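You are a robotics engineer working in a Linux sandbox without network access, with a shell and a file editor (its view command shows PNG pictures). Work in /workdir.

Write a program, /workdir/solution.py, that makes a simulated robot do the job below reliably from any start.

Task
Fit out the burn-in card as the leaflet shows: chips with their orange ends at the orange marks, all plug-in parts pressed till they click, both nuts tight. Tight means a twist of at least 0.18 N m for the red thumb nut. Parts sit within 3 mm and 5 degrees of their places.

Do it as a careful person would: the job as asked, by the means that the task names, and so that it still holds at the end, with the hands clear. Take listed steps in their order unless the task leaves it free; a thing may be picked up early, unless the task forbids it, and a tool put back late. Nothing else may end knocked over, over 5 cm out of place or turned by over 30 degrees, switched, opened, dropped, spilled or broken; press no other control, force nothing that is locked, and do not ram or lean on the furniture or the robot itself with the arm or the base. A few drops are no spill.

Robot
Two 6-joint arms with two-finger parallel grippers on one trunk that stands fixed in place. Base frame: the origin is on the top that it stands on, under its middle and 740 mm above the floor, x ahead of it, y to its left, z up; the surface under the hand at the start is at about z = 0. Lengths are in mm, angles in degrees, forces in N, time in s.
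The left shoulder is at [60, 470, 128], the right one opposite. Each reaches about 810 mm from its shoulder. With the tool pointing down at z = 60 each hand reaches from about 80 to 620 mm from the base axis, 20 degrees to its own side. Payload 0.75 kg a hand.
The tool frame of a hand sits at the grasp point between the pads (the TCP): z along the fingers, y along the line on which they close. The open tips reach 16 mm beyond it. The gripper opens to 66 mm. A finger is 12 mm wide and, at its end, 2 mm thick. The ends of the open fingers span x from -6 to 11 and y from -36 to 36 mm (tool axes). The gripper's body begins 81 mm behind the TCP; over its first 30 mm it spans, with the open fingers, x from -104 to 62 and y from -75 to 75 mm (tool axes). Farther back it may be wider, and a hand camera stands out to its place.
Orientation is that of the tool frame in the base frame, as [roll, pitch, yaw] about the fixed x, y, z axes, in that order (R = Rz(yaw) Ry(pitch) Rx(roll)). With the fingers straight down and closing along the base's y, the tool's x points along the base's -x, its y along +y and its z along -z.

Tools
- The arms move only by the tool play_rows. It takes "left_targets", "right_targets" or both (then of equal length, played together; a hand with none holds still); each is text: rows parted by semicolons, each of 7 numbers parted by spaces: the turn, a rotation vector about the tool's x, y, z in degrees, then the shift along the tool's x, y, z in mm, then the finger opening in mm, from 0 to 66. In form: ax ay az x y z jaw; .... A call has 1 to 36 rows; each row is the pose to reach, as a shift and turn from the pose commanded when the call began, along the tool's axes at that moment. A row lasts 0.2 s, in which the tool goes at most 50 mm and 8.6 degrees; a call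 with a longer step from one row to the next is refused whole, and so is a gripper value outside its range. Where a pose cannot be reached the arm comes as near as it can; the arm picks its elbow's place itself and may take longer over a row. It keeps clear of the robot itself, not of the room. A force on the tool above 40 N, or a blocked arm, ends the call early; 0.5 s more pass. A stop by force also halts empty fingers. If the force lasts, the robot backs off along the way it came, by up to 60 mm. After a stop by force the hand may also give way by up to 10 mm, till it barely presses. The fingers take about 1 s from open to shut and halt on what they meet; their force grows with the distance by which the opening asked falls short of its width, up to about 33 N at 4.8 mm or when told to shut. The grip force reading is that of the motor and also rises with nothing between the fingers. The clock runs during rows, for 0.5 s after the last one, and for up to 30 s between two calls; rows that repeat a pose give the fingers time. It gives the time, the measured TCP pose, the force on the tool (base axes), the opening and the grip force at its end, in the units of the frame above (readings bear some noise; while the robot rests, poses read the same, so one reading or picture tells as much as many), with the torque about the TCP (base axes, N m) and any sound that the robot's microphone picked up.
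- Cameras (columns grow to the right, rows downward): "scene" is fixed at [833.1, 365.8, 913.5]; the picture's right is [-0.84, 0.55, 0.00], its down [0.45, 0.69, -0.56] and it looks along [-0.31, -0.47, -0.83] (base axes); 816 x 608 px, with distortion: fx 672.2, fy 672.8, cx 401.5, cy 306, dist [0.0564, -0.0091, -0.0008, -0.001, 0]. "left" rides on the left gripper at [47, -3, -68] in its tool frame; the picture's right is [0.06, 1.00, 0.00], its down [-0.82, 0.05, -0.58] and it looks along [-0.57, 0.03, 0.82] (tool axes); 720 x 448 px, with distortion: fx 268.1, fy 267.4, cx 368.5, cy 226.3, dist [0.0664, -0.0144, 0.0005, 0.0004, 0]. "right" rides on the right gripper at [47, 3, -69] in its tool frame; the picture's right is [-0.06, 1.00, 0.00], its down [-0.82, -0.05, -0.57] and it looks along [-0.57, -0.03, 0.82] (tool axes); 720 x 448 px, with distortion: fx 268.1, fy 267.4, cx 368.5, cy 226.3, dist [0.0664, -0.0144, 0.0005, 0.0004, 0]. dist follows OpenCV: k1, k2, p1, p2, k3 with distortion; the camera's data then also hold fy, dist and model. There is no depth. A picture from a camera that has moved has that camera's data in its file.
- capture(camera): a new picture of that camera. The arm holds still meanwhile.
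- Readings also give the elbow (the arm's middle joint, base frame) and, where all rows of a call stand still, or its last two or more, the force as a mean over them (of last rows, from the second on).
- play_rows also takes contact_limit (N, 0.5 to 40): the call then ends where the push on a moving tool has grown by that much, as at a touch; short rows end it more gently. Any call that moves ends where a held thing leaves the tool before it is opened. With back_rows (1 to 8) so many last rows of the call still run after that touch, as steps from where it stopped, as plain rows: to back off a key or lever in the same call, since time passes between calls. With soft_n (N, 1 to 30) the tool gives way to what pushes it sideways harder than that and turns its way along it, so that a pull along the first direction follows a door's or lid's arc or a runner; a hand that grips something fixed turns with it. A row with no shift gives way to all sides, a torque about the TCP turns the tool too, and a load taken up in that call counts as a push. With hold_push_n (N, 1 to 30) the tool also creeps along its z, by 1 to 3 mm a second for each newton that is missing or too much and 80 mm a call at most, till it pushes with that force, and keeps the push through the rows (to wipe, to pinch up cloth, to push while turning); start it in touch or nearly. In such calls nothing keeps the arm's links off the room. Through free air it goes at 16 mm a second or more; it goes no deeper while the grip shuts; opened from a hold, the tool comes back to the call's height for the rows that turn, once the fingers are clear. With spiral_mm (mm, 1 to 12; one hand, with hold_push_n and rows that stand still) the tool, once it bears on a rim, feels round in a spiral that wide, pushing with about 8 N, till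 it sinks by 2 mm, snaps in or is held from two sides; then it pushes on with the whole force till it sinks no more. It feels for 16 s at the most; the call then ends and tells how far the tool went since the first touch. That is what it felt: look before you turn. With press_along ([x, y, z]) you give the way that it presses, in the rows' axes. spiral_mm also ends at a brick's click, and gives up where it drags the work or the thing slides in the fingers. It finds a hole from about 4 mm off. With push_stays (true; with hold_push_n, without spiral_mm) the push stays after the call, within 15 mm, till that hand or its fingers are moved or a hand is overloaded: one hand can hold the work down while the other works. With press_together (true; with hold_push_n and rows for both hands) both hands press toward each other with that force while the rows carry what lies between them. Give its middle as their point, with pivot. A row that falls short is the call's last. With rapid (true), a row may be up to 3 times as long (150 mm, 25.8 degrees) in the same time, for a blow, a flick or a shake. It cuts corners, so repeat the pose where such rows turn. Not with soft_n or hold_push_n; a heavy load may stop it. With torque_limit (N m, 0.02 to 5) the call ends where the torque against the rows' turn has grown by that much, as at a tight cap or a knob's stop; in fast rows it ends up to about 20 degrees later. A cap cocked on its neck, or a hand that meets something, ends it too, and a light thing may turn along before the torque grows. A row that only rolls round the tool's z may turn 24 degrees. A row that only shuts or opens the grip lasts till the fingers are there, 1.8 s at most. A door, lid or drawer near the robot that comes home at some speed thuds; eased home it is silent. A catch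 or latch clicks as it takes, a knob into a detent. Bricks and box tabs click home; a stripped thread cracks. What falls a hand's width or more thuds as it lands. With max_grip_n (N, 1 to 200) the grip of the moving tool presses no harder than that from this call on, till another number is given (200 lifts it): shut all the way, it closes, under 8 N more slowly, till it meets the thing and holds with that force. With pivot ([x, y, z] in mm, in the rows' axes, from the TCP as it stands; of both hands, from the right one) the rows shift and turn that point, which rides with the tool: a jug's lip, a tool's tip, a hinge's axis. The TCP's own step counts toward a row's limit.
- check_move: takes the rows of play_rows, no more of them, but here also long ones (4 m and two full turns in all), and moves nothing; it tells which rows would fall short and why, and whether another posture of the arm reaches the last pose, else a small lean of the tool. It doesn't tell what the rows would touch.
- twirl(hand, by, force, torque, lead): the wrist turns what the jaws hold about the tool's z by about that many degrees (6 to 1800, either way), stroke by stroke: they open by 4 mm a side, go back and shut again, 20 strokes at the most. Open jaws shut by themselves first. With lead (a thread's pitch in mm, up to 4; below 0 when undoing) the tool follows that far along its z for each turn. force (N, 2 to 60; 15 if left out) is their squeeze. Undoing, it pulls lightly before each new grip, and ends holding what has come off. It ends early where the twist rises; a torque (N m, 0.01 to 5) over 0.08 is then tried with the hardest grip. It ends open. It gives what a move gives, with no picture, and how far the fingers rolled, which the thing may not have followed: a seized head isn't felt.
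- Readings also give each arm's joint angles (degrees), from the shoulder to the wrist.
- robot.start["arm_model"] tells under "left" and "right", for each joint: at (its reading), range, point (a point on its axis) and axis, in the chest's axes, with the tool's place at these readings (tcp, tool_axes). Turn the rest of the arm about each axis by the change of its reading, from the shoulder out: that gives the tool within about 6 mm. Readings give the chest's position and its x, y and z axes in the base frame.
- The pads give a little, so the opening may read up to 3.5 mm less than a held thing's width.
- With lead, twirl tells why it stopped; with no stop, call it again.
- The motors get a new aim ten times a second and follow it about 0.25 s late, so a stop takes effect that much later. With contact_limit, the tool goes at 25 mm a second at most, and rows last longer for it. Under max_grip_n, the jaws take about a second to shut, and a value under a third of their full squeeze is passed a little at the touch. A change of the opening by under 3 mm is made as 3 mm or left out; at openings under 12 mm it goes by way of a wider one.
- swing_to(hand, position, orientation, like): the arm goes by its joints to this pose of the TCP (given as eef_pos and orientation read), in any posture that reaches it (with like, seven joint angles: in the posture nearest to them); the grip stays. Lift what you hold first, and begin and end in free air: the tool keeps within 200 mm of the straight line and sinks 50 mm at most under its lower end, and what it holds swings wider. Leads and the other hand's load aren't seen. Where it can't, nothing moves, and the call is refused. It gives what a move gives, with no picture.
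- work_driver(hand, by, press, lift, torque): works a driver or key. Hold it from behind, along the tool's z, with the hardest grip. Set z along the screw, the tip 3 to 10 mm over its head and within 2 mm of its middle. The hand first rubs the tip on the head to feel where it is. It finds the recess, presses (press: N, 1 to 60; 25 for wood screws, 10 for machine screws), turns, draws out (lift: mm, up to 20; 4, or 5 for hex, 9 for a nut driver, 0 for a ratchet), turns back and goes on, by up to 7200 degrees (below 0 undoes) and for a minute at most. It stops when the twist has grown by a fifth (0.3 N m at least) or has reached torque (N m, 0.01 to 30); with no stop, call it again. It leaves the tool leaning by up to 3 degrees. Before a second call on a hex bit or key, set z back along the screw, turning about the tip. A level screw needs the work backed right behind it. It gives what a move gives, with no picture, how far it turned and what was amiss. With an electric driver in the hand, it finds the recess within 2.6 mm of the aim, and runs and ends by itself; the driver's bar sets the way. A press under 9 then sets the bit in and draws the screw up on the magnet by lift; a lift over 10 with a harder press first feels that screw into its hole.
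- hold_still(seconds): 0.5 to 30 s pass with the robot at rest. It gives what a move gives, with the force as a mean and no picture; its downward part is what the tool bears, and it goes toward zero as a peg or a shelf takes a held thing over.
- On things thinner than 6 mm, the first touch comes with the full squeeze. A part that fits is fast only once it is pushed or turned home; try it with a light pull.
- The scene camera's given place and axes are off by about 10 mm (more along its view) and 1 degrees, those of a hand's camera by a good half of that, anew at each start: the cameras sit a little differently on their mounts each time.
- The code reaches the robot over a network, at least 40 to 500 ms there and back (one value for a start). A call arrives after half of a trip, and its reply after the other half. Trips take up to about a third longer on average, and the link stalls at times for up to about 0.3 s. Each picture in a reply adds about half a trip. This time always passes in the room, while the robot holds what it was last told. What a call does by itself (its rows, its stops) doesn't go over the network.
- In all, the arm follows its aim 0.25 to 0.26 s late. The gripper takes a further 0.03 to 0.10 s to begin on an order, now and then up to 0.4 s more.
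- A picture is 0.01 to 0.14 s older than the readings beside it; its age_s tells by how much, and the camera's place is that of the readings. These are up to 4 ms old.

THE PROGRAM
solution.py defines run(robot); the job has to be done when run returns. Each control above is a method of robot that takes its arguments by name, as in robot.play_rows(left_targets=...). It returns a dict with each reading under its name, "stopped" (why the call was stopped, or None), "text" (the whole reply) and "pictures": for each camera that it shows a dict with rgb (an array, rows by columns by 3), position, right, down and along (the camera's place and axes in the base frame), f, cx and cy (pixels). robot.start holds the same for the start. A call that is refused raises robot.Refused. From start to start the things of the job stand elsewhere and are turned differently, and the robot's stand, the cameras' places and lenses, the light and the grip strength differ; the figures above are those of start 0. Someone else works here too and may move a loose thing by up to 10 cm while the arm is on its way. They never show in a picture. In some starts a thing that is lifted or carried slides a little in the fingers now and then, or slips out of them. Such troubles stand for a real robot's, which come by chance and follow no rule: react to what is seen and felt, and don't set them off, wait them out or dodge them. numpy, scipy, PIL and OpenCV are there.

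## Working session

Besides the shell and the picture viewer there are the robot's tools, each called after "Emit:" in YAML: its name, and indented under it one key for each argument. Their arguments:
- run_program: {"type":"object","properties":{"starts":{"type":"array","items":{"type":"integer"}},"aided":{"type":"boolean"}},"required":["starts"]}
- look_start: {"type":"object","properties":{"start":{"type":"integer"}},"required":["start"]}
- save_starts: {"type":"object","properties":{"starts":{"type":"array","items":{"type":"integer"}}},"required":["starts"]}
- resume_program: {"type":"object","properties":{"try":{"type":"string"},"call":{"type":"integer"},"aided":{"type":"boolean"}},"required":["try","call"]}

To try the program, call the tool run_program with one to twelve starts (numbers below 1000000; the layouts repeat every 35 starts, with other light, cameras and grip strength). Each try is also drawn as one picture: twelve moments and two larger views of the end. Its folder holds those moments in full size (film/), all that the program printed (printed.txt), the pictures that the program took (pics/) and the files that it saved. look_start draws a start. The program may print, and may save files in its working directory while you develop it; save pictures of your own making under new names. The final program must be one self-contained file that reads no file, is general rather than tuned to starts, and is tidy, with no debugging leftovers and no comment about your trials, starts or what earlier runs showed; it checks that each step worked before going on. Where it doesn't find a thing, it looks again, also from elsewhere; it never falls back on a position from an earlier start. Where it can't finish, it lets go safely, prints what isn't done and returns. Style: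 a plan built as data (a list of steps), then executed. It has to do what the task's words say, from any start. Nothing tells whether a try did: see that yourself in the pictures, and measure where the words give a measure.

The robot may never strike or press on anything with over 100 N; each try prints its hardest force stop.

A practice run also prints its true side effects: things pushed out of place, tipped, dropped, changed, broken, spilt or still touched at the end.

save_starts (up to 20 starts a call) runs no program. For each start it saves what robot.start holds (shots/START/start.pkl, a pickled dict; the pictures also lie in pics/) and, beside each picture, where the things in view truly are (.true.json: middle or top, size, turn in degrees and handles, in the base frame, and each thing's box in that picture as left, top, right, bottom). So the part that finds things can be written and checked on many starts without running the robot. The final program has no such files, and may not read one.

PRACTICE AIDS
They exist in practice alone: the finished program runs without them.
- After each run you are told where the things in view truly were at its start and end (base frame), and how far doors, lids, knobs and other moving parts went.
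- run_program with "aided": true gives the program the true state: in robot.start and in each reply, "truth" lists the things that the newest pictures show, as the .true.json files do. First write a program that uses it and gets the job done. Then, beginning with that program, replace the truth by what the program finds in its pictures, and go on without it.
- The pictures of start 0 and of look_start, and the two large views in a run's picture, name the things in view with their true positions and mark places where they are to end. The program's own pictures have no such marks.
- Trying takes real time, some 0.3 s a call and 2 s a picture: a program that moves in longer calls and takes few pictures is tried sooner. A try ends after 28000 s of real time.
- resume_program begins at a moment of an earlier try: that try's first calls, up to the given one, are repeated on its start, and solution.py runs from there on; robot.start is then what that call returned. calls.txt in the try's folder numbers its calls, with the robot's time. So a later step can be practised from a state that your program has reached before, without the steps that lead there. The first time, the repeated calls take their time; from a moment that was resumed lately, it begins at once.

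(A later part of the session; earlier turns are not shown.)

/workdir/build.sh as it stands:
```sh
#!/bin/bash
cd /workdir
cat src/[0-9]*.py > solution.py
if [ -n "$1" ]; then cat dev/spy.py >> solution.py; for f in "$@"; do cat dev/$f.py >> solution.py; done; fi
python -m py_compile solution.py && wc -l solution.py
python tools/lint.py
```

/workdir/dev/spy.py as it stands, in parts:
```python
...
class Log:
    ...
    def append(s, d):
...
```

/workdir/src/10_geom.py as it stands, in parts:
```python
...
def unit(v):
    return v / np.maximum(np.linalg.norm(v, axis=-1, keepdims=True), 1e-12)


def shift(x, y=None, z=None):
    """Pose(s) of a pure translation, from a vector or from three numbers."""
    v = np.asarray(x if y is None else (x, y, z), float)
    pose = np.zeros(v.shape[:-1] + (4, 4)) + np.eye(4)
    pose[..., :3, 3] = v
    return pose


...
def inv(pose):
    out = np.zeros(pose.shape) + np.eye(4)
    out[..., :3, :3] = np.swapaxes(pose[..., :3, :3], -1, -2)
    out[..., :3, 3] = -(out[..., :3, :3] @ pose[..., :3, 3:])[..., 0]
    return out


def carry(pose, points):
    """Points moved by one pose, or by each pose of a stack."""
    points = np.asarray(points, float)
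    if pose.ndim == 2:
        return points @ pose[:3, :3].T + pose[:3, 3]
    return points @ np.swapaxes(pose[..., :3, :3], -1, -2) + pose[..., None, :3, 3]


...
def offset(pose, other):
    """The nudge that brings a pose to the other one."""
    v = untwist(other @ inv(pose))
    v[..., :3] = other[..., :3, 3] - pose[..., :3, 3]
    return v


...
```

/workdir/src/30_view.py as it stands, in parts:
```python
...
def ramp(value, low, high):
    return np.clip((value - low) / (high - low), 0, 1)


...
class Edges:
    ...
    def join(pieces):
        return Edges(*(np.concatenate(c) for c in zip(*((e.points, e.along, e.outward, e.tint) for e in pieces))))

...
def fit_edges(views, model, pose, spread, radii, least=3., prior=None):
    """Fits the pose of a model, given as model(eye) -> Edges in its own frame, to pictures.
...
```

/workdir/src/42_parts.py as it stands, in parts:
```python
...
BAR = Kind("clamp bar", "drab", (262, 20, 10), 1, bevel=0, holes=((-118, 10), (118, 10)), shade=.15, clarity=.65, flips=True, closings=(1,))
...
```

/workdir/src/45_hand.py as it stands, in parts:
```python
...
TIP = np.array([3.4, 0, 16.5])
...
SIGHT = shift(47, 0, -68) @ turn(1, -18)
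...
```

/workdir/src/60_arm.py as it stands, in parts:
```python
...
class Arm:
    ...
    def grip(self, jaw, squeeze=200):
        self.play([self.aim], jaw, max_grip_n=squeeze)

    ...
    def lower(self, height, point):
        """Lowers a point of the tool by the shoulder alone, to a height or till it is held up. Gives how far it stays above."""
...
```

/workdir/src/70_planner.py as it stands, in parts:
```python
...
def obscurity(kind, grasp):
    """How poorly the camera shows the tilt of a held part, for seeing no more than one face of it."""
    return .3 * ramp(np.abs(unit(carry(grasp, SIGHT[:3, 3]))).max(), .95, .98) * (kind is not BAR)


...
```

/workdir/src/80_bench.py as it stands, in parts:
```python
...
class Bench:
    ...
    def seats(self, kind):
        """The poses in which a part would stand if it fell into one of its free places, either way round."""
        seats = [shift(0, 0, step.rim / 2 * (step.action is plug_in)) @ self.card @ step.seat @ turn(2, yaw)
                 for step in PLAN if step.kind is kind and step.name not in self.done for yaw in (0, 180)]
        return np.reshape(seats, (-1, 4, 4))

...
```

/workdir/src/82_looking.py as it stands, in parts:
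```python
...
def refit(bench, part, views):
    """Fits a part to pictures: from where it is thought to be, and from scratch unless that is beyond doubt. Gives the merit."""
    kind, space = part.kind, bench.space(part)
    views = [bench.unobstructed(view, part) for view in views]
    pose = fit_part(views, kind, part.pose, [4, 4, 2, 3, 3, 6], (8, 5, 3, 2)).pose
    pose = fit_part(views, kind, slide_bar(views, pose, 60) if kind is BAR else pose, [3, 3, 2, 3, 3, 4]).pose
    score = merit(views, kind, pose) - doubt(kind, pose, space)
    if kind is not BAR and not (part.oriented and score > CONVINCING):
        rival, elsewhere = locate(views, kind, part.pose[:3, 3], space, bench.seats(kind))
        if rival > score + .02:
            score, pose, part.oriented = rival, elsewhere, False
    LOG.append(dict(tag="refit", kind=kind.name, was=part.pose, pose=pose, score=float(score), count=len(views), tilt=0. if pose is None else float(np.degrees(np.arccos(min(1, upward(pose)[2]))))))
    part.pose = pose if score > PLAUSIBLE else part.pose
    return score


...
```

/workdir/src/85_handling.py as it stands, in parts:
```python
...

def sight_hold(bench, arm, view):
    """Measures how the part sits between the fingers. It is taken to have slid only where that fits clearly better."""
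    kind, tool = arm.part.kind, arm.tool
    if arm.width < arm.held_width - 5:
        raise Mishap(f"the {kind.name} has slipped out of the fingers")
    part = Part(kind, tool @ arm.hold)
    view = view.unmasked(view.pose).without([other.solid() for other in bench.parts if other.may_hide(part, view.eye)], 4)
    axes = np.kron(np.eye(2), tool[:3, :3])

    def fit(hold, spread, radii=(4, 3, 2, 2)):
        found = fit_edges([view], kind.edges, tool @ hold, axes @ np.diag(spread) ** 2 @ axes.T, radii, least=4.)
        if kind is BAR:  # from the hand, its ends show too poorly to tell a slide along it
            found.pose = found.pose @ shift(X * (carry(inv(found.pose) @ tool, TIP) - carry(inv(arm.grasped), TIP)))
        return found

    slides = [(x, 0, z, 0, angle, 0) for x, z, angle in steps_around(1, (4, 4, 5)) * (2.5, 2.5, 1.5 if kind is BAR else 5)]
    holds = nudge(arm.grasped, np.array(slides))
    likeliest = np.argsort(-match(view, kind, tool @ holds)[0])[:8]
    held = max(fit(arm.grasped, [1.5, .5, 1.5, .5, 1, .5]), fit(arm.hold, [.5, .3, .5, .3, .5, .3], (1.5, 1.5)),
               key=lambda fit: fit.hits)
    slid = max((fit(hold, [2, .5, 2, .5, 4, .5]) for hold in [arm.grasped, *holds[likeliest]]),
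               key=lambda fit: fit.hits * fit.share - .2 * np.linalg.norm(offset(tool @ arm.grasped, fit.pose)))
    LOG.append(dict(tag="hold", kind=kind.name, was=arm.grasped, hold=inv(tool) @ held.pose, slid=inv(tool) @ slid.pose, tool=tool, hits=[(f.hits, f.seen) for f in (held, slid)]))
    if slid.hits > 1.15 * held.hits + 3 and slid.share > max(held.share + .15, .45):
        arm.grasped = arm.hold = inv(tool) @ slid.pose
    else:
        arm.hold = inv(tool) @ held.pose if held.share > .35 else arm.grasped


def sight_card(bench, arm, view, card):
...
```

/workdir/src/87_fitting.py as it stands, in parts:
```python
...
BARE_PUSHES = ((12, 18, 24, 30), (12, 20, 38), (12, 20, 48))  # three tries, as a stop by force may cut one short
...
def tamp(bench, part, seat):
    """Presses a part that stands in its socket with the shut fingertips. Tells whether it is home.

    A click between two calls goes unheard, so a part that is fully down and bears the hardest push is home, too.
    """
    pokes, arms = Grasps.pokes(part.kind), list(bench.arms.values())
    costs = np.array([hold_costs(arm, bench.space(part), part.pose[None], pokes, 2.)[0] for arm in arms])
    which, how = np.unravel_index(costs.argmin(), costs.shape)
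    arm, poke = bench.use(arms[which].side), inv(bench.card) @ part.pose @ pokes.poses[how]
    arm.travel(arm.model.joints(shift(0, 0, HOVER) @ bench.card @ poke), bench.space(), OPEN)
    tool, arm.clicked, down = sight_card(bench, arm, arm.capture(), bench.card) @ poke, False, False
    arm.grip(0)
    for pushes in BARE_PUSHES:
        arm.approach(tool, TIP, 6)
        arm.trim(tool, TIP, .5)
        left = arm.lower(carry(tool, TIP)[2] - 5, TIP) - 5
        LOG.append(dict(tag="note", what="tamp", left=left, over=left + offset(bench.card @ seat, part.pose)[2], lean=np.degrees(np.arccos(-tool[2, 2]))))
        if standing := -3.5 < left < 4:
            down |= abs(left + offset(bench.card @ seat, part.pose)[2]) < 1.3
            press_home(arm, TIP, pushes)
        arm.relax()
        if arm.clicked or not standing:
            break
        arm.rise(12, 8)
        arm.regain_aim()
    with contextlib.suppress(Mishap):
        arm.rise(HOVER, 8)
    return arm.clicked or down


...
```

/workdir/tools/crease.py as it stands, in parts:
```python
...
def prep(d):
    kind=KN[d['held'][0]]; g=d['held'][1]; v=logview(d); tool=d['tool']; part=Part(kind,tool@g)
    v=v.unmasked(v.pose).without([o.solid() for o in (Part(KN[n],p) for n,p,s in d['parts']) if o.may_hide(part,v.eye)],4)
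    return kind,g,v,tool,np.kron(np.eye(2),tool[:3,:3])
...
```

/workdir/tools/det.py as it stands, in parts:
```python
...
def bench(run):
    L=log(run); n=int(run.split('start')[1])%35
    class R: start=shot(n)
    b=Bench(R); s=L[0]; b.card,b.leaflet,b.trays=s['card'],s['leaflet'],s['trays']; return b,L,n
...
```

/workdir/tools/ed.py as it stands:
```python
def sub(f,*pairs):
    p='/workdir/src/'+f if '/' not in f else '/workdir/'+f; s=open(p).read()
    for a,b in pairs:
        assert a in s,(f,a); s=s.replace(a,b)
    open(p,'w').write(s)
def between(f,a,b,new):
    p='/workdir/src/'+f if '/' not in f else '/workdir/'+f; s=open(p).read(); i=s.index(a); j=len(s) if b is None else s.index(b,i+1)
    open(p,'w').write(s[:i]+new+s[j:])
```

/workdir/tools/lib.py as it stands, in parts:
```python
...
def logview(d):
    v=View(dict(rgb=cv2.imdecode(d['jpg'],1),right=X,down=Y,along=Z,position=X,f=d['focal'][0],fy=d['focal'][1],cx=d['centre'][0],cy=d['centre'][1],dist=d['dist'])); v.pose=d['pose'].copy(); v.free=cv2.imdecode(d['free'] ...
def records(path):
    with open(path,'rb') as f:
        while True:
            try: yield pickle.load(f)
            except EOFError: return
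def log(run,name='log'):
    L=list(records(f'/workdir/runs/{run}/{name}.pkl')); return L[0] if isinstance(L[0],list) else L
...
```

View /workdir/view/a.png

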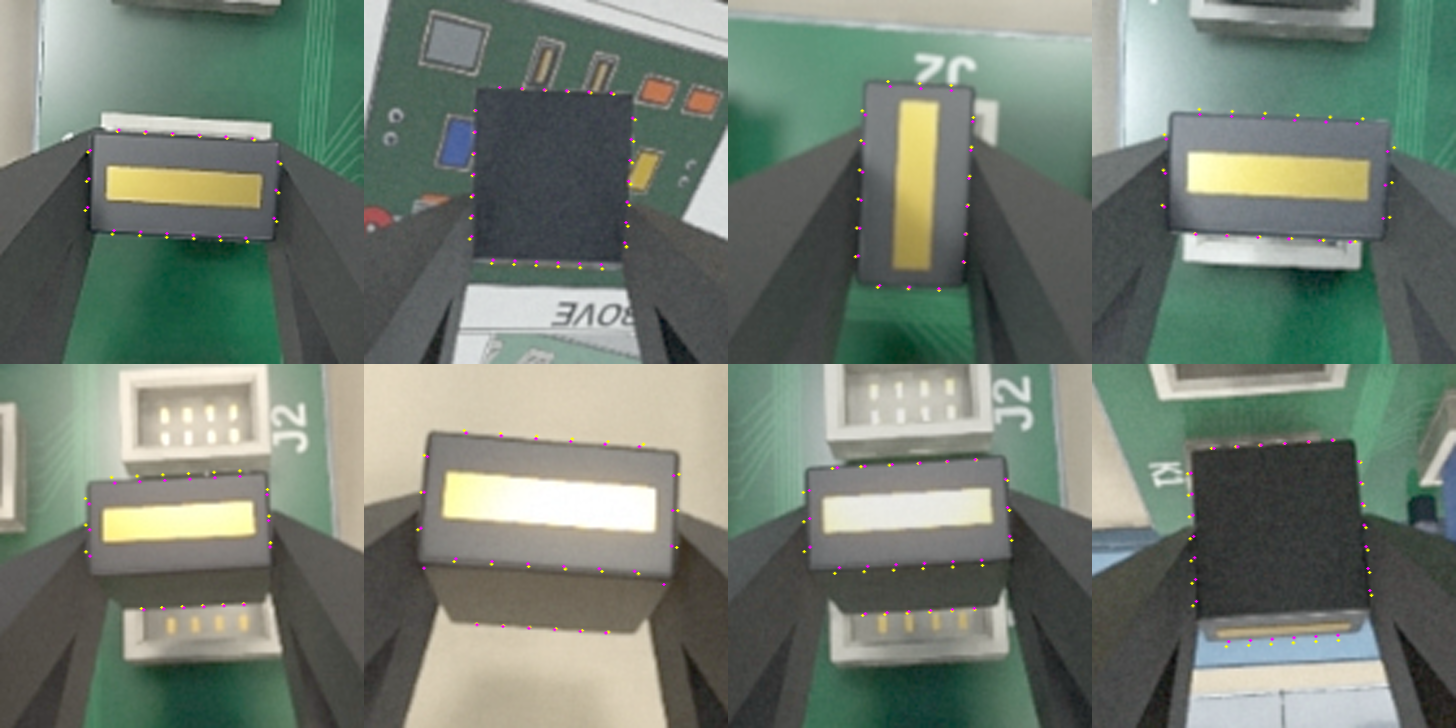

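```bash
cd /workdir/tools; grep -n "== shorting plug at J1" ../runs/026_start40/trace.txt | head -1; awk '/== shorting plug at J1/{c++} c==1' ../runs/026_start40/trace.txt | tail -n +8 | grep -v "card\|refit\|label" | cut -c1-170 | head -30
```

```text
474:1466 2606s == shorting plug at J1
1499 2672s move shorting plug [318.9 -36.4  13. ] z [ 0. -0.  1.] right w13 [ 0. -0.  2.] 15>15 c0.8 final
1513 2699s   note what=pick error=[ 1.   0.7 -0.5  0.5 -0.6 -0.2] depth=12.1
1517 2710s   hold [-1.6  0.2  2.9  0.1 -0.8 -0.2] [-1.7  0.3  3.2  0.1 -0.6 -0.1] [(15, 18), (16, 18)]
1525 2721s   hold [-1.6  0.4  2.9  0.1 -0.8 -0.1] [-0.8  0.3  3.3  0.1  5.9 -0. ] [(17, 18), (17, 18)]
1529 2727s   line hop=(0, 0) error=[-0.1  0.4  0.9 -0.1 -0.3 -0.2]
1532 2732s   touch below=3.4 error=[ 1.9  1.1 -3.4 -0.1 -0.5 -0. ]
1534 2734s   hold [-1.6  0.4  2.8  0.1 -0.9  0. ] [-0.7  0.3  2.9  0.1  5.7  0. ] [(17, 18), (16, 18)]
1534 2734s   touch below=3.5 corner=3.4 error=[ 1.9  1.1 -3.5 -0.1 -0.7 -0. ] clicked=False
1535 2736s   press force=14 strayed=[-0.  -0.  -0.2] read=[ 1.2  1.2 23. ] clicked=False
1536 2738s   press force=18 strayed=[-0.1  0.1 -0.3] read=[-6.1 -4.5 23.1] clicked=False
1537 2739s   press force=21 strayed=[-0.4  0.1 -0.4] read=[-4.5 -3.6 25.6] clicked=False
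1538 2741s   press force=24 strayed=[-0.4  0.1 -0.5] read=[-3.  -1.2 30. ] clicked=False
1538 2741s   note what=pressed left=3.5 clicked=False
1553 2764s   note what=tamp left=1.9 over=5.4 lean=10.1
1554 2765s   press force=12 strayed=[-0.8 -0.1 -0.2] read=[ 0.8  0.2 20. ] clicked=False
1555 2766s   press force=18 strayed=[-0.7 -0.1 -0.3] read=[-1.6 -1.6 27.6] clicked=False
1556 2768s   press force=24 strayed=[-0.7 -0.1 -0.5] read=[ 3.3  1.7 34.8] clicked=False
1557 2769s TEXT play_rows ['stopped in row 3 (right hand): the force on the tool passed its limit at 40 N (the readings are from after the stop); the commanded pose is no
1557 2769s STOP play_rows stopped in row 3 (right hand): the force on the tool passed its limit at 40 N (the readings are from after the stop); the commanded pose is now 
1573 2792s   note what=tamp left=1.6 over=5.1 lean=10.1
1574 2794s   press force=12 strayed=[-0.5 -0.  -0.2] read=[-4.  -2.6 17.1] clicked=False
1575 2795s   press force=20 strayed=[-0.5 -0.  -0.3] read=[-3.2 -1.3 23.9] clicked=False
1576 2796s TEXT play_rows ['stopped in row 3 (right hand): the force on the tool passed its limit at 42 N (the readings are from after the stop); the commanded pose is no
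1576 2796s STOP play_rows stopped in row 3 (right hand): the force on the tool passed its limit at 42 N (the readings are from after the stop); the commanded pose is now 
1586 2810s   note what=tamp left=2.1 over=5.6 lean=10.1
1587 2812s   press force=12 strayed=[-2.  -0.1 -0.7] read=[-0.3 -0.6 23. ] clicked=False
1590 2817s MISHAP the shorting plug does not click into J1
1590 2817s == recover
```

```bash
cd /workdir/tools; cat > t.py <<'E'
from crease import *
R=collections.defaultdict(list)
for d in H:
    if d['held'][0] not in('shorting plug','heat sink','fuse holder'): continue
    kind,g,v,tool,axes=prep(d); cos=np.abs(unit(carry(inv(tool@g),v.eye))).max(); row=[]
    m=copy.copy(v); m.free=v.free&logview(d).free; ray=unit((tool@g)[:3,3]-v.eye)
    for w in (v,m):
        f=fit_edges([w],kind.edges,tool@g,axes@np.diag([1.5,.5,1.5,.5,1,.5])**2@axes.T,(4,3,2,2),least=4.)
        o=offset(tool@g,f.pose)[:3]; row+=[o@ray,abs(o@ray),np.linalg.norm(np.cross(o,ray)),f.share,f.seen]
    R[kind.name,cos>.93].append(row)
for k in sorted(R): print(k,len(R[k]),np.mean(R[k],0),np.percentile(R[k],[3,97],axis=0)[:,::5].T.ravel())
E
python t.py
```

```text
('fuse holder', np.False_) 122 [ 0.6   0.71  0.31  0.87 36.92  0.48  0.81  0.29  0.93 21.42] [-0.63  1.61 -1.7   1.91]
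('fuse holder', np.True_) 71 [ 0.31  0.68  0.27  0.91 23.83  0.14  0.55  0.26  0.95 16.27] [-0.79  2.   -0.89  1.97]
('heat sink', np.False_) 137 [ 0.16  0.31  0.32  0.89 64.5   0.08  0.31  0.32  0.89 47.27] [-0.39  2.06 -0.47  0.79]
('heat sink', np.True_) 14 [ 0.2   0.34  0.3   0.86 42.29 -0.25  0.48  0.32  0.83 27.14] [-0.43  1.23 -1.2   0.96]
('shorting plug', np.False_) 105 [ 0.62  0.72  0.32  0.81 37.02  0.71  0.81  0.32  0.93 21.67] [-0.35  1.71 -0.35  2.21]
('shorting plug', np.True_) 71 [ 1.05  1.31  0.32  0.83 23.42  0.72  1.18  0.33  0.92 15.9 ] [-0.98  3.19 -1.86  2.92]
```

```bash
cd /workdir/tools; cat > depth.py <<'E'
from lib import *
R=collections.defaultdict(list)
for run in sorted(glob.glob('/workdir/runs/02[456]*')):
    h=None
    for d in records(run+'/log.pkl'):
        t=d.get('tag')
        if t=='move': h=None; g0=None
        if t=='hold':
            h=d; g0=d['was'] if g0 is None else g0
        if t=='note' and d['what']=='pressed' and d['clicked'] and h is not None and np.allclose(g0,h['was']):
            o=offset(h['tool']@h['was'],h['tool']@h['hold']); eye=(h['tool']@SIGHT)[:3,3]; ray=unit((h['tool']@h['was'])[:3,3]-eye)
            R[h['kind'] if 'module' not in h['kind'] else 'module'].append((o[:3]@ray*ray[2],o[2]-o[:3]@ray*ray[2],d['left']))
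for k,v in R.items():
    v=np.array(v); v=v[np.abs(v[:,2])<5]; A=np.column_stack([v[:,0],np.ones(len(v))]); c=np.linalg.lstsq(A,v[:,2],rcond=None)[0]
    print(k,len(v),'dz mean/sd',v[:,0].mean().round(2),v[:,0].std().round(2),'left',v[:,2].mean().round(2),v[:,2].std().round(2),'slope',c,'left w/o',(v[:,2]-v[:,0]).mean().round(2),(v[:,2]-v[:,0]).std().round(2))
E
python depth.py
```

```text
chip 120 dz mean/sd -0.57 0.76 left 0.11 0.65 slope [0.42 0.34] left w/o 0.67 0.72
module 112 dz mean/sd -0.01 0.45 left 0.76 0.56 slope [0.2  0.77] left w/o 0.78 0.66
fuse holder 56 dz mean/sd -0.18 0.73 left -0.33 0.98 slope [ 0.91 -0.17] left w/o -0.15 0.72
relay 27 dz mean/sd 0.16 0.55 left 0.31 0.58 slope [0.31 0.26] left w/o 0.15 0.67
shorting plug 53 dz mean/sd -0.54 0.95 left -0.37 1.02 slope [0.89 0.11] left w/o 0.17 0.59
```

```bash
cd /workdir/tools; cat > t.py <<'E'
from lib import *
for run in sorted(glob.glob('/workdir/runs/02[456]*')):
    row=None; out=[]
    for d in records(run+'/log.pkl'):
        t=d.get('tag')
        if t=='move': kind=d['kind']; row=None
        if t=='note' and d['what']=='pressed' and not d['clicked']: row=[kind[:4],round(d['left'],1)]; out.append(row)
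        elif row and t=='note' and d['what']=='tamp': row.append('o%.1f'%d['over'])
        elif row and t=='press' and d['clicked'] and len(row)>2: row.append('C%d'%d['force']); row=None
    if out: print(run[-11:],' | '.join(' '.join(map(str,r)) for r in out))
E
python t.py
```

```text
Traceback (most recent call last):
  File "/workdir/tools/t.py", line 8, in <module>
    elif row and t=='note' and d['what']=='tamp': row.append('o%.1f'%d['over'])
                                                                     ~^^^^^^^^
KeyError: 'over'
```

```bash
cd /workdir/tools; sed -i "s/d\['over'\]/d.get('over',-9)/" t.py; python t.py | cut -c1-260
```

```text
024_start13 shor 3.0 o-9.0
024_start14 chip -0.4 o-9.0 o-9.0 o-9.0 o-9.0 o-9.0 | chip 2.7 o-9.0 C18 | chip 1.4 o-9.0 C24
024_start15 chip 0.2 | chip 0.6 o-9.0 C18 | shor 3.0 o-9.0 o-9.0
024_start16 fuse 3.1 o-9.0 C18
024_start18 chip 1.2 o-9.0 C18
/024_start2 whit 2.8 o-9.0 o-9.0 C12
024_start21 chip 3.1 o-9.0 C12 | blue 2.3 o-9.0 C18
024_start22 rela 2.3
/024_start6 yell 5.6 | yell 5.6 | yell 5.1 o-9.0
/024_start8 blue 3.2 o-9.0 C18 | rela 5.5
025_start23 yell 5.9 | shor 3.3 o-2.2
025_start25 fuse 5.3
025_start27 chip 3.4 o2.5 C18
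025_start48 whit 3.9 o3.8 C18
025_start51 chip 1.1 o2.2 C12
025_start53 chip 0.2
026_start31 blue 3.7 o3.6 C24 | rela 2.2 o2.7 C18
026_start32 rela 3.5 o2.5 C18
026_start33 whit 4.3 o1.8 C18
026_start34 chip 0.8 o2.2 C12 | red  2.8
026_start36 chip 2.6 o2.2 C12 | chip 1.8 o2.6 C18
026_start38 shor 5.1 | shor 6.0
026_start40 shor 3.5 o5.4 o5.1 o5.6
026_start58 chip 2.3 o2.0 C12
026_start59 chip 0.2 o2.2 C24
026_start62 blue 2.6 o3.4 o1.7 C20
026_start84 chip 1.6 o2.1 C18
```

```bash
cd /workdir/tools; cat > e_.py <<'E'
from ed import *
sub('85_handling.py',('''    else:
        arm.hold = inv(tool) @ held.pose if held.share > .35 else arm.grasped
''','''    else:
        arm.hold = unbiased(inv(tool) @ held.pose, arm.grasped) if held.share > .35 else arm.grasped
'''),('''def sight_hold(''','''def unbiased(hold, grasped):
    """Where one face is all that shows of a held part, a bevel can make it look smaller, and so up to 3 mm farther away."""
    ray = unit(grasped[:3, 3] - SIGHT[:3, 3])
    farther = np.clip(offset(grasped, hold)[:3] @ ray, -1, 3)
    return shift(-farther * ramp(np.abs(ray @ grasped[:3, :3]).max(), .9, .94) * ray) @ hold


def sight_hold('''))
sub('87_fitting.py',('''        left = arm.lower(carry(tool, TIP)[2] - 5, TIP) - 5
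        LOG.append(dict(tag="note", what="tamp", left=left, over=left + offset(bench.card @ seat, part.pose)[2], lean=np.degrees(np.arccos(-tool[2, 2]))))
        if standing := -3.5 < left < 4:
            down |= abs(left + offset(bench.card @ seat, part.pose)[2]) < 1.3
''','''        left = arm.lower(carry(tool, TIP)[2] - 6, TIP) - 6 + offset(bench.card @ seat, part.pose)[2]
        LOG.append(dict(tag="note", what="tamp", over=left, lean=np.degrees(np.arccos(-tool[2, 2]))))
        if standing := -2 < left < 4.8:
            down |= abs(left) < 1.3
'''))
sub('82_looking.py',('''    LOG.append(dict(tag="refit"''','''    if pose is not None and (np.linalg.norm(bench.seats(kind)[:, :3, 3] - pose[:3, 3], axis=1) < 12).any():
        score += .1  # a socket hides some of the part, and blends with the rest
    LOG.append(dict(tag="refit"'''))
sub('70_planner.py',('''    return .3 * ramp(np.abs(unit(carry(grasp, SIGHT[:3, 3]))).max(), .95, .98) * (kind is not BAR)''','''    return .5 * ramp(np.abs(unit(carry(grasp, SIGHT[:3, 3]))).max(), .94, .98) * (kind is not BAR)'''))
E
python e_.py; cd ..; ./build.sh full; sed -n '/^def refit/,/^def confirm/p' src/82_looking.py | cut -c1-150
```

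```text
2751 solution.py
undefined {} attrs {'ravel': 720}
unused []
def refit(bench, part, views):
    """Fits a part to pictures: from where it is thought to be, and from scratch unless that is beyond doubt. Gives the merit."""
    kind, space = part.kind, bench.space(part)
    views = [bench.unobstructed(view, part) for view in views]
    pose = fit_part(views, kind, part.pose, [4, 4, 2, 3, 3, 6], (8, 5, 3, 2)).pose
    pose = fit_part(views, kind, slide_bar(views, pose, 60) if kind is BAR else pose, [3, 3, 2, 3, 3, 4]).pose
    score = merit(views, kind, pose) - doubt(kind, pose, space)
    if kind is not BAR and not (part.oriented and score > CONVINCING):
        rival, elsewhere = locate(views, kind, part.pose[:3, 3], space, bench.seats(kind))
        if rival > score + .02:
            score, pose, part.oriented = rival, elsewhere, False
    if pose is not None and (np.linalg.norm(bench.seats(kind)[:, :3, 3] - pose[:3, 3], axis=1) < 12).any():
        score += .1  # a socket hides some of the part, and blends with the rest
    LOG.append(dict(tag="refit", kind=kind.name, was=part.pose, pose=pose, score=float(score), count=len(views), tilt=0. if pose is None else float(np
    part.pose = pose if score > PLAUSIBLE else part.pose
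    return score


def confirm(bench, part, views):
```

```bash
cd /workdir/tools; cat > e_.py <<'E'
from ed import *
sub('87_fitting.py',('''        left = arm.lower(carry(tool, TIP)[2] - 6, TIP) - 6 + offset(bench.card @ seat, part.pose)[2]
''','''        left = arm.lower(home - 4, TIP) - 4
'''),('''    arm.grip(0)
    for pushes in BARE_PUSHES:''','''    home = carry(tool, TIP)[2] - offset(bench.card @ seat, part.pose)[2]
    arm.grip(0)
    for pushes in BARE_PUSHES:'''))
E
python e_.py; cd ..; ./build.sh full; ls resume.txt; cat drops.txt
```

```text
2752 solution.py
undefined {} attrs {'ravel': 720}
unused []
{}
ls: cannot access 'resume.txt': No such file or directory
```

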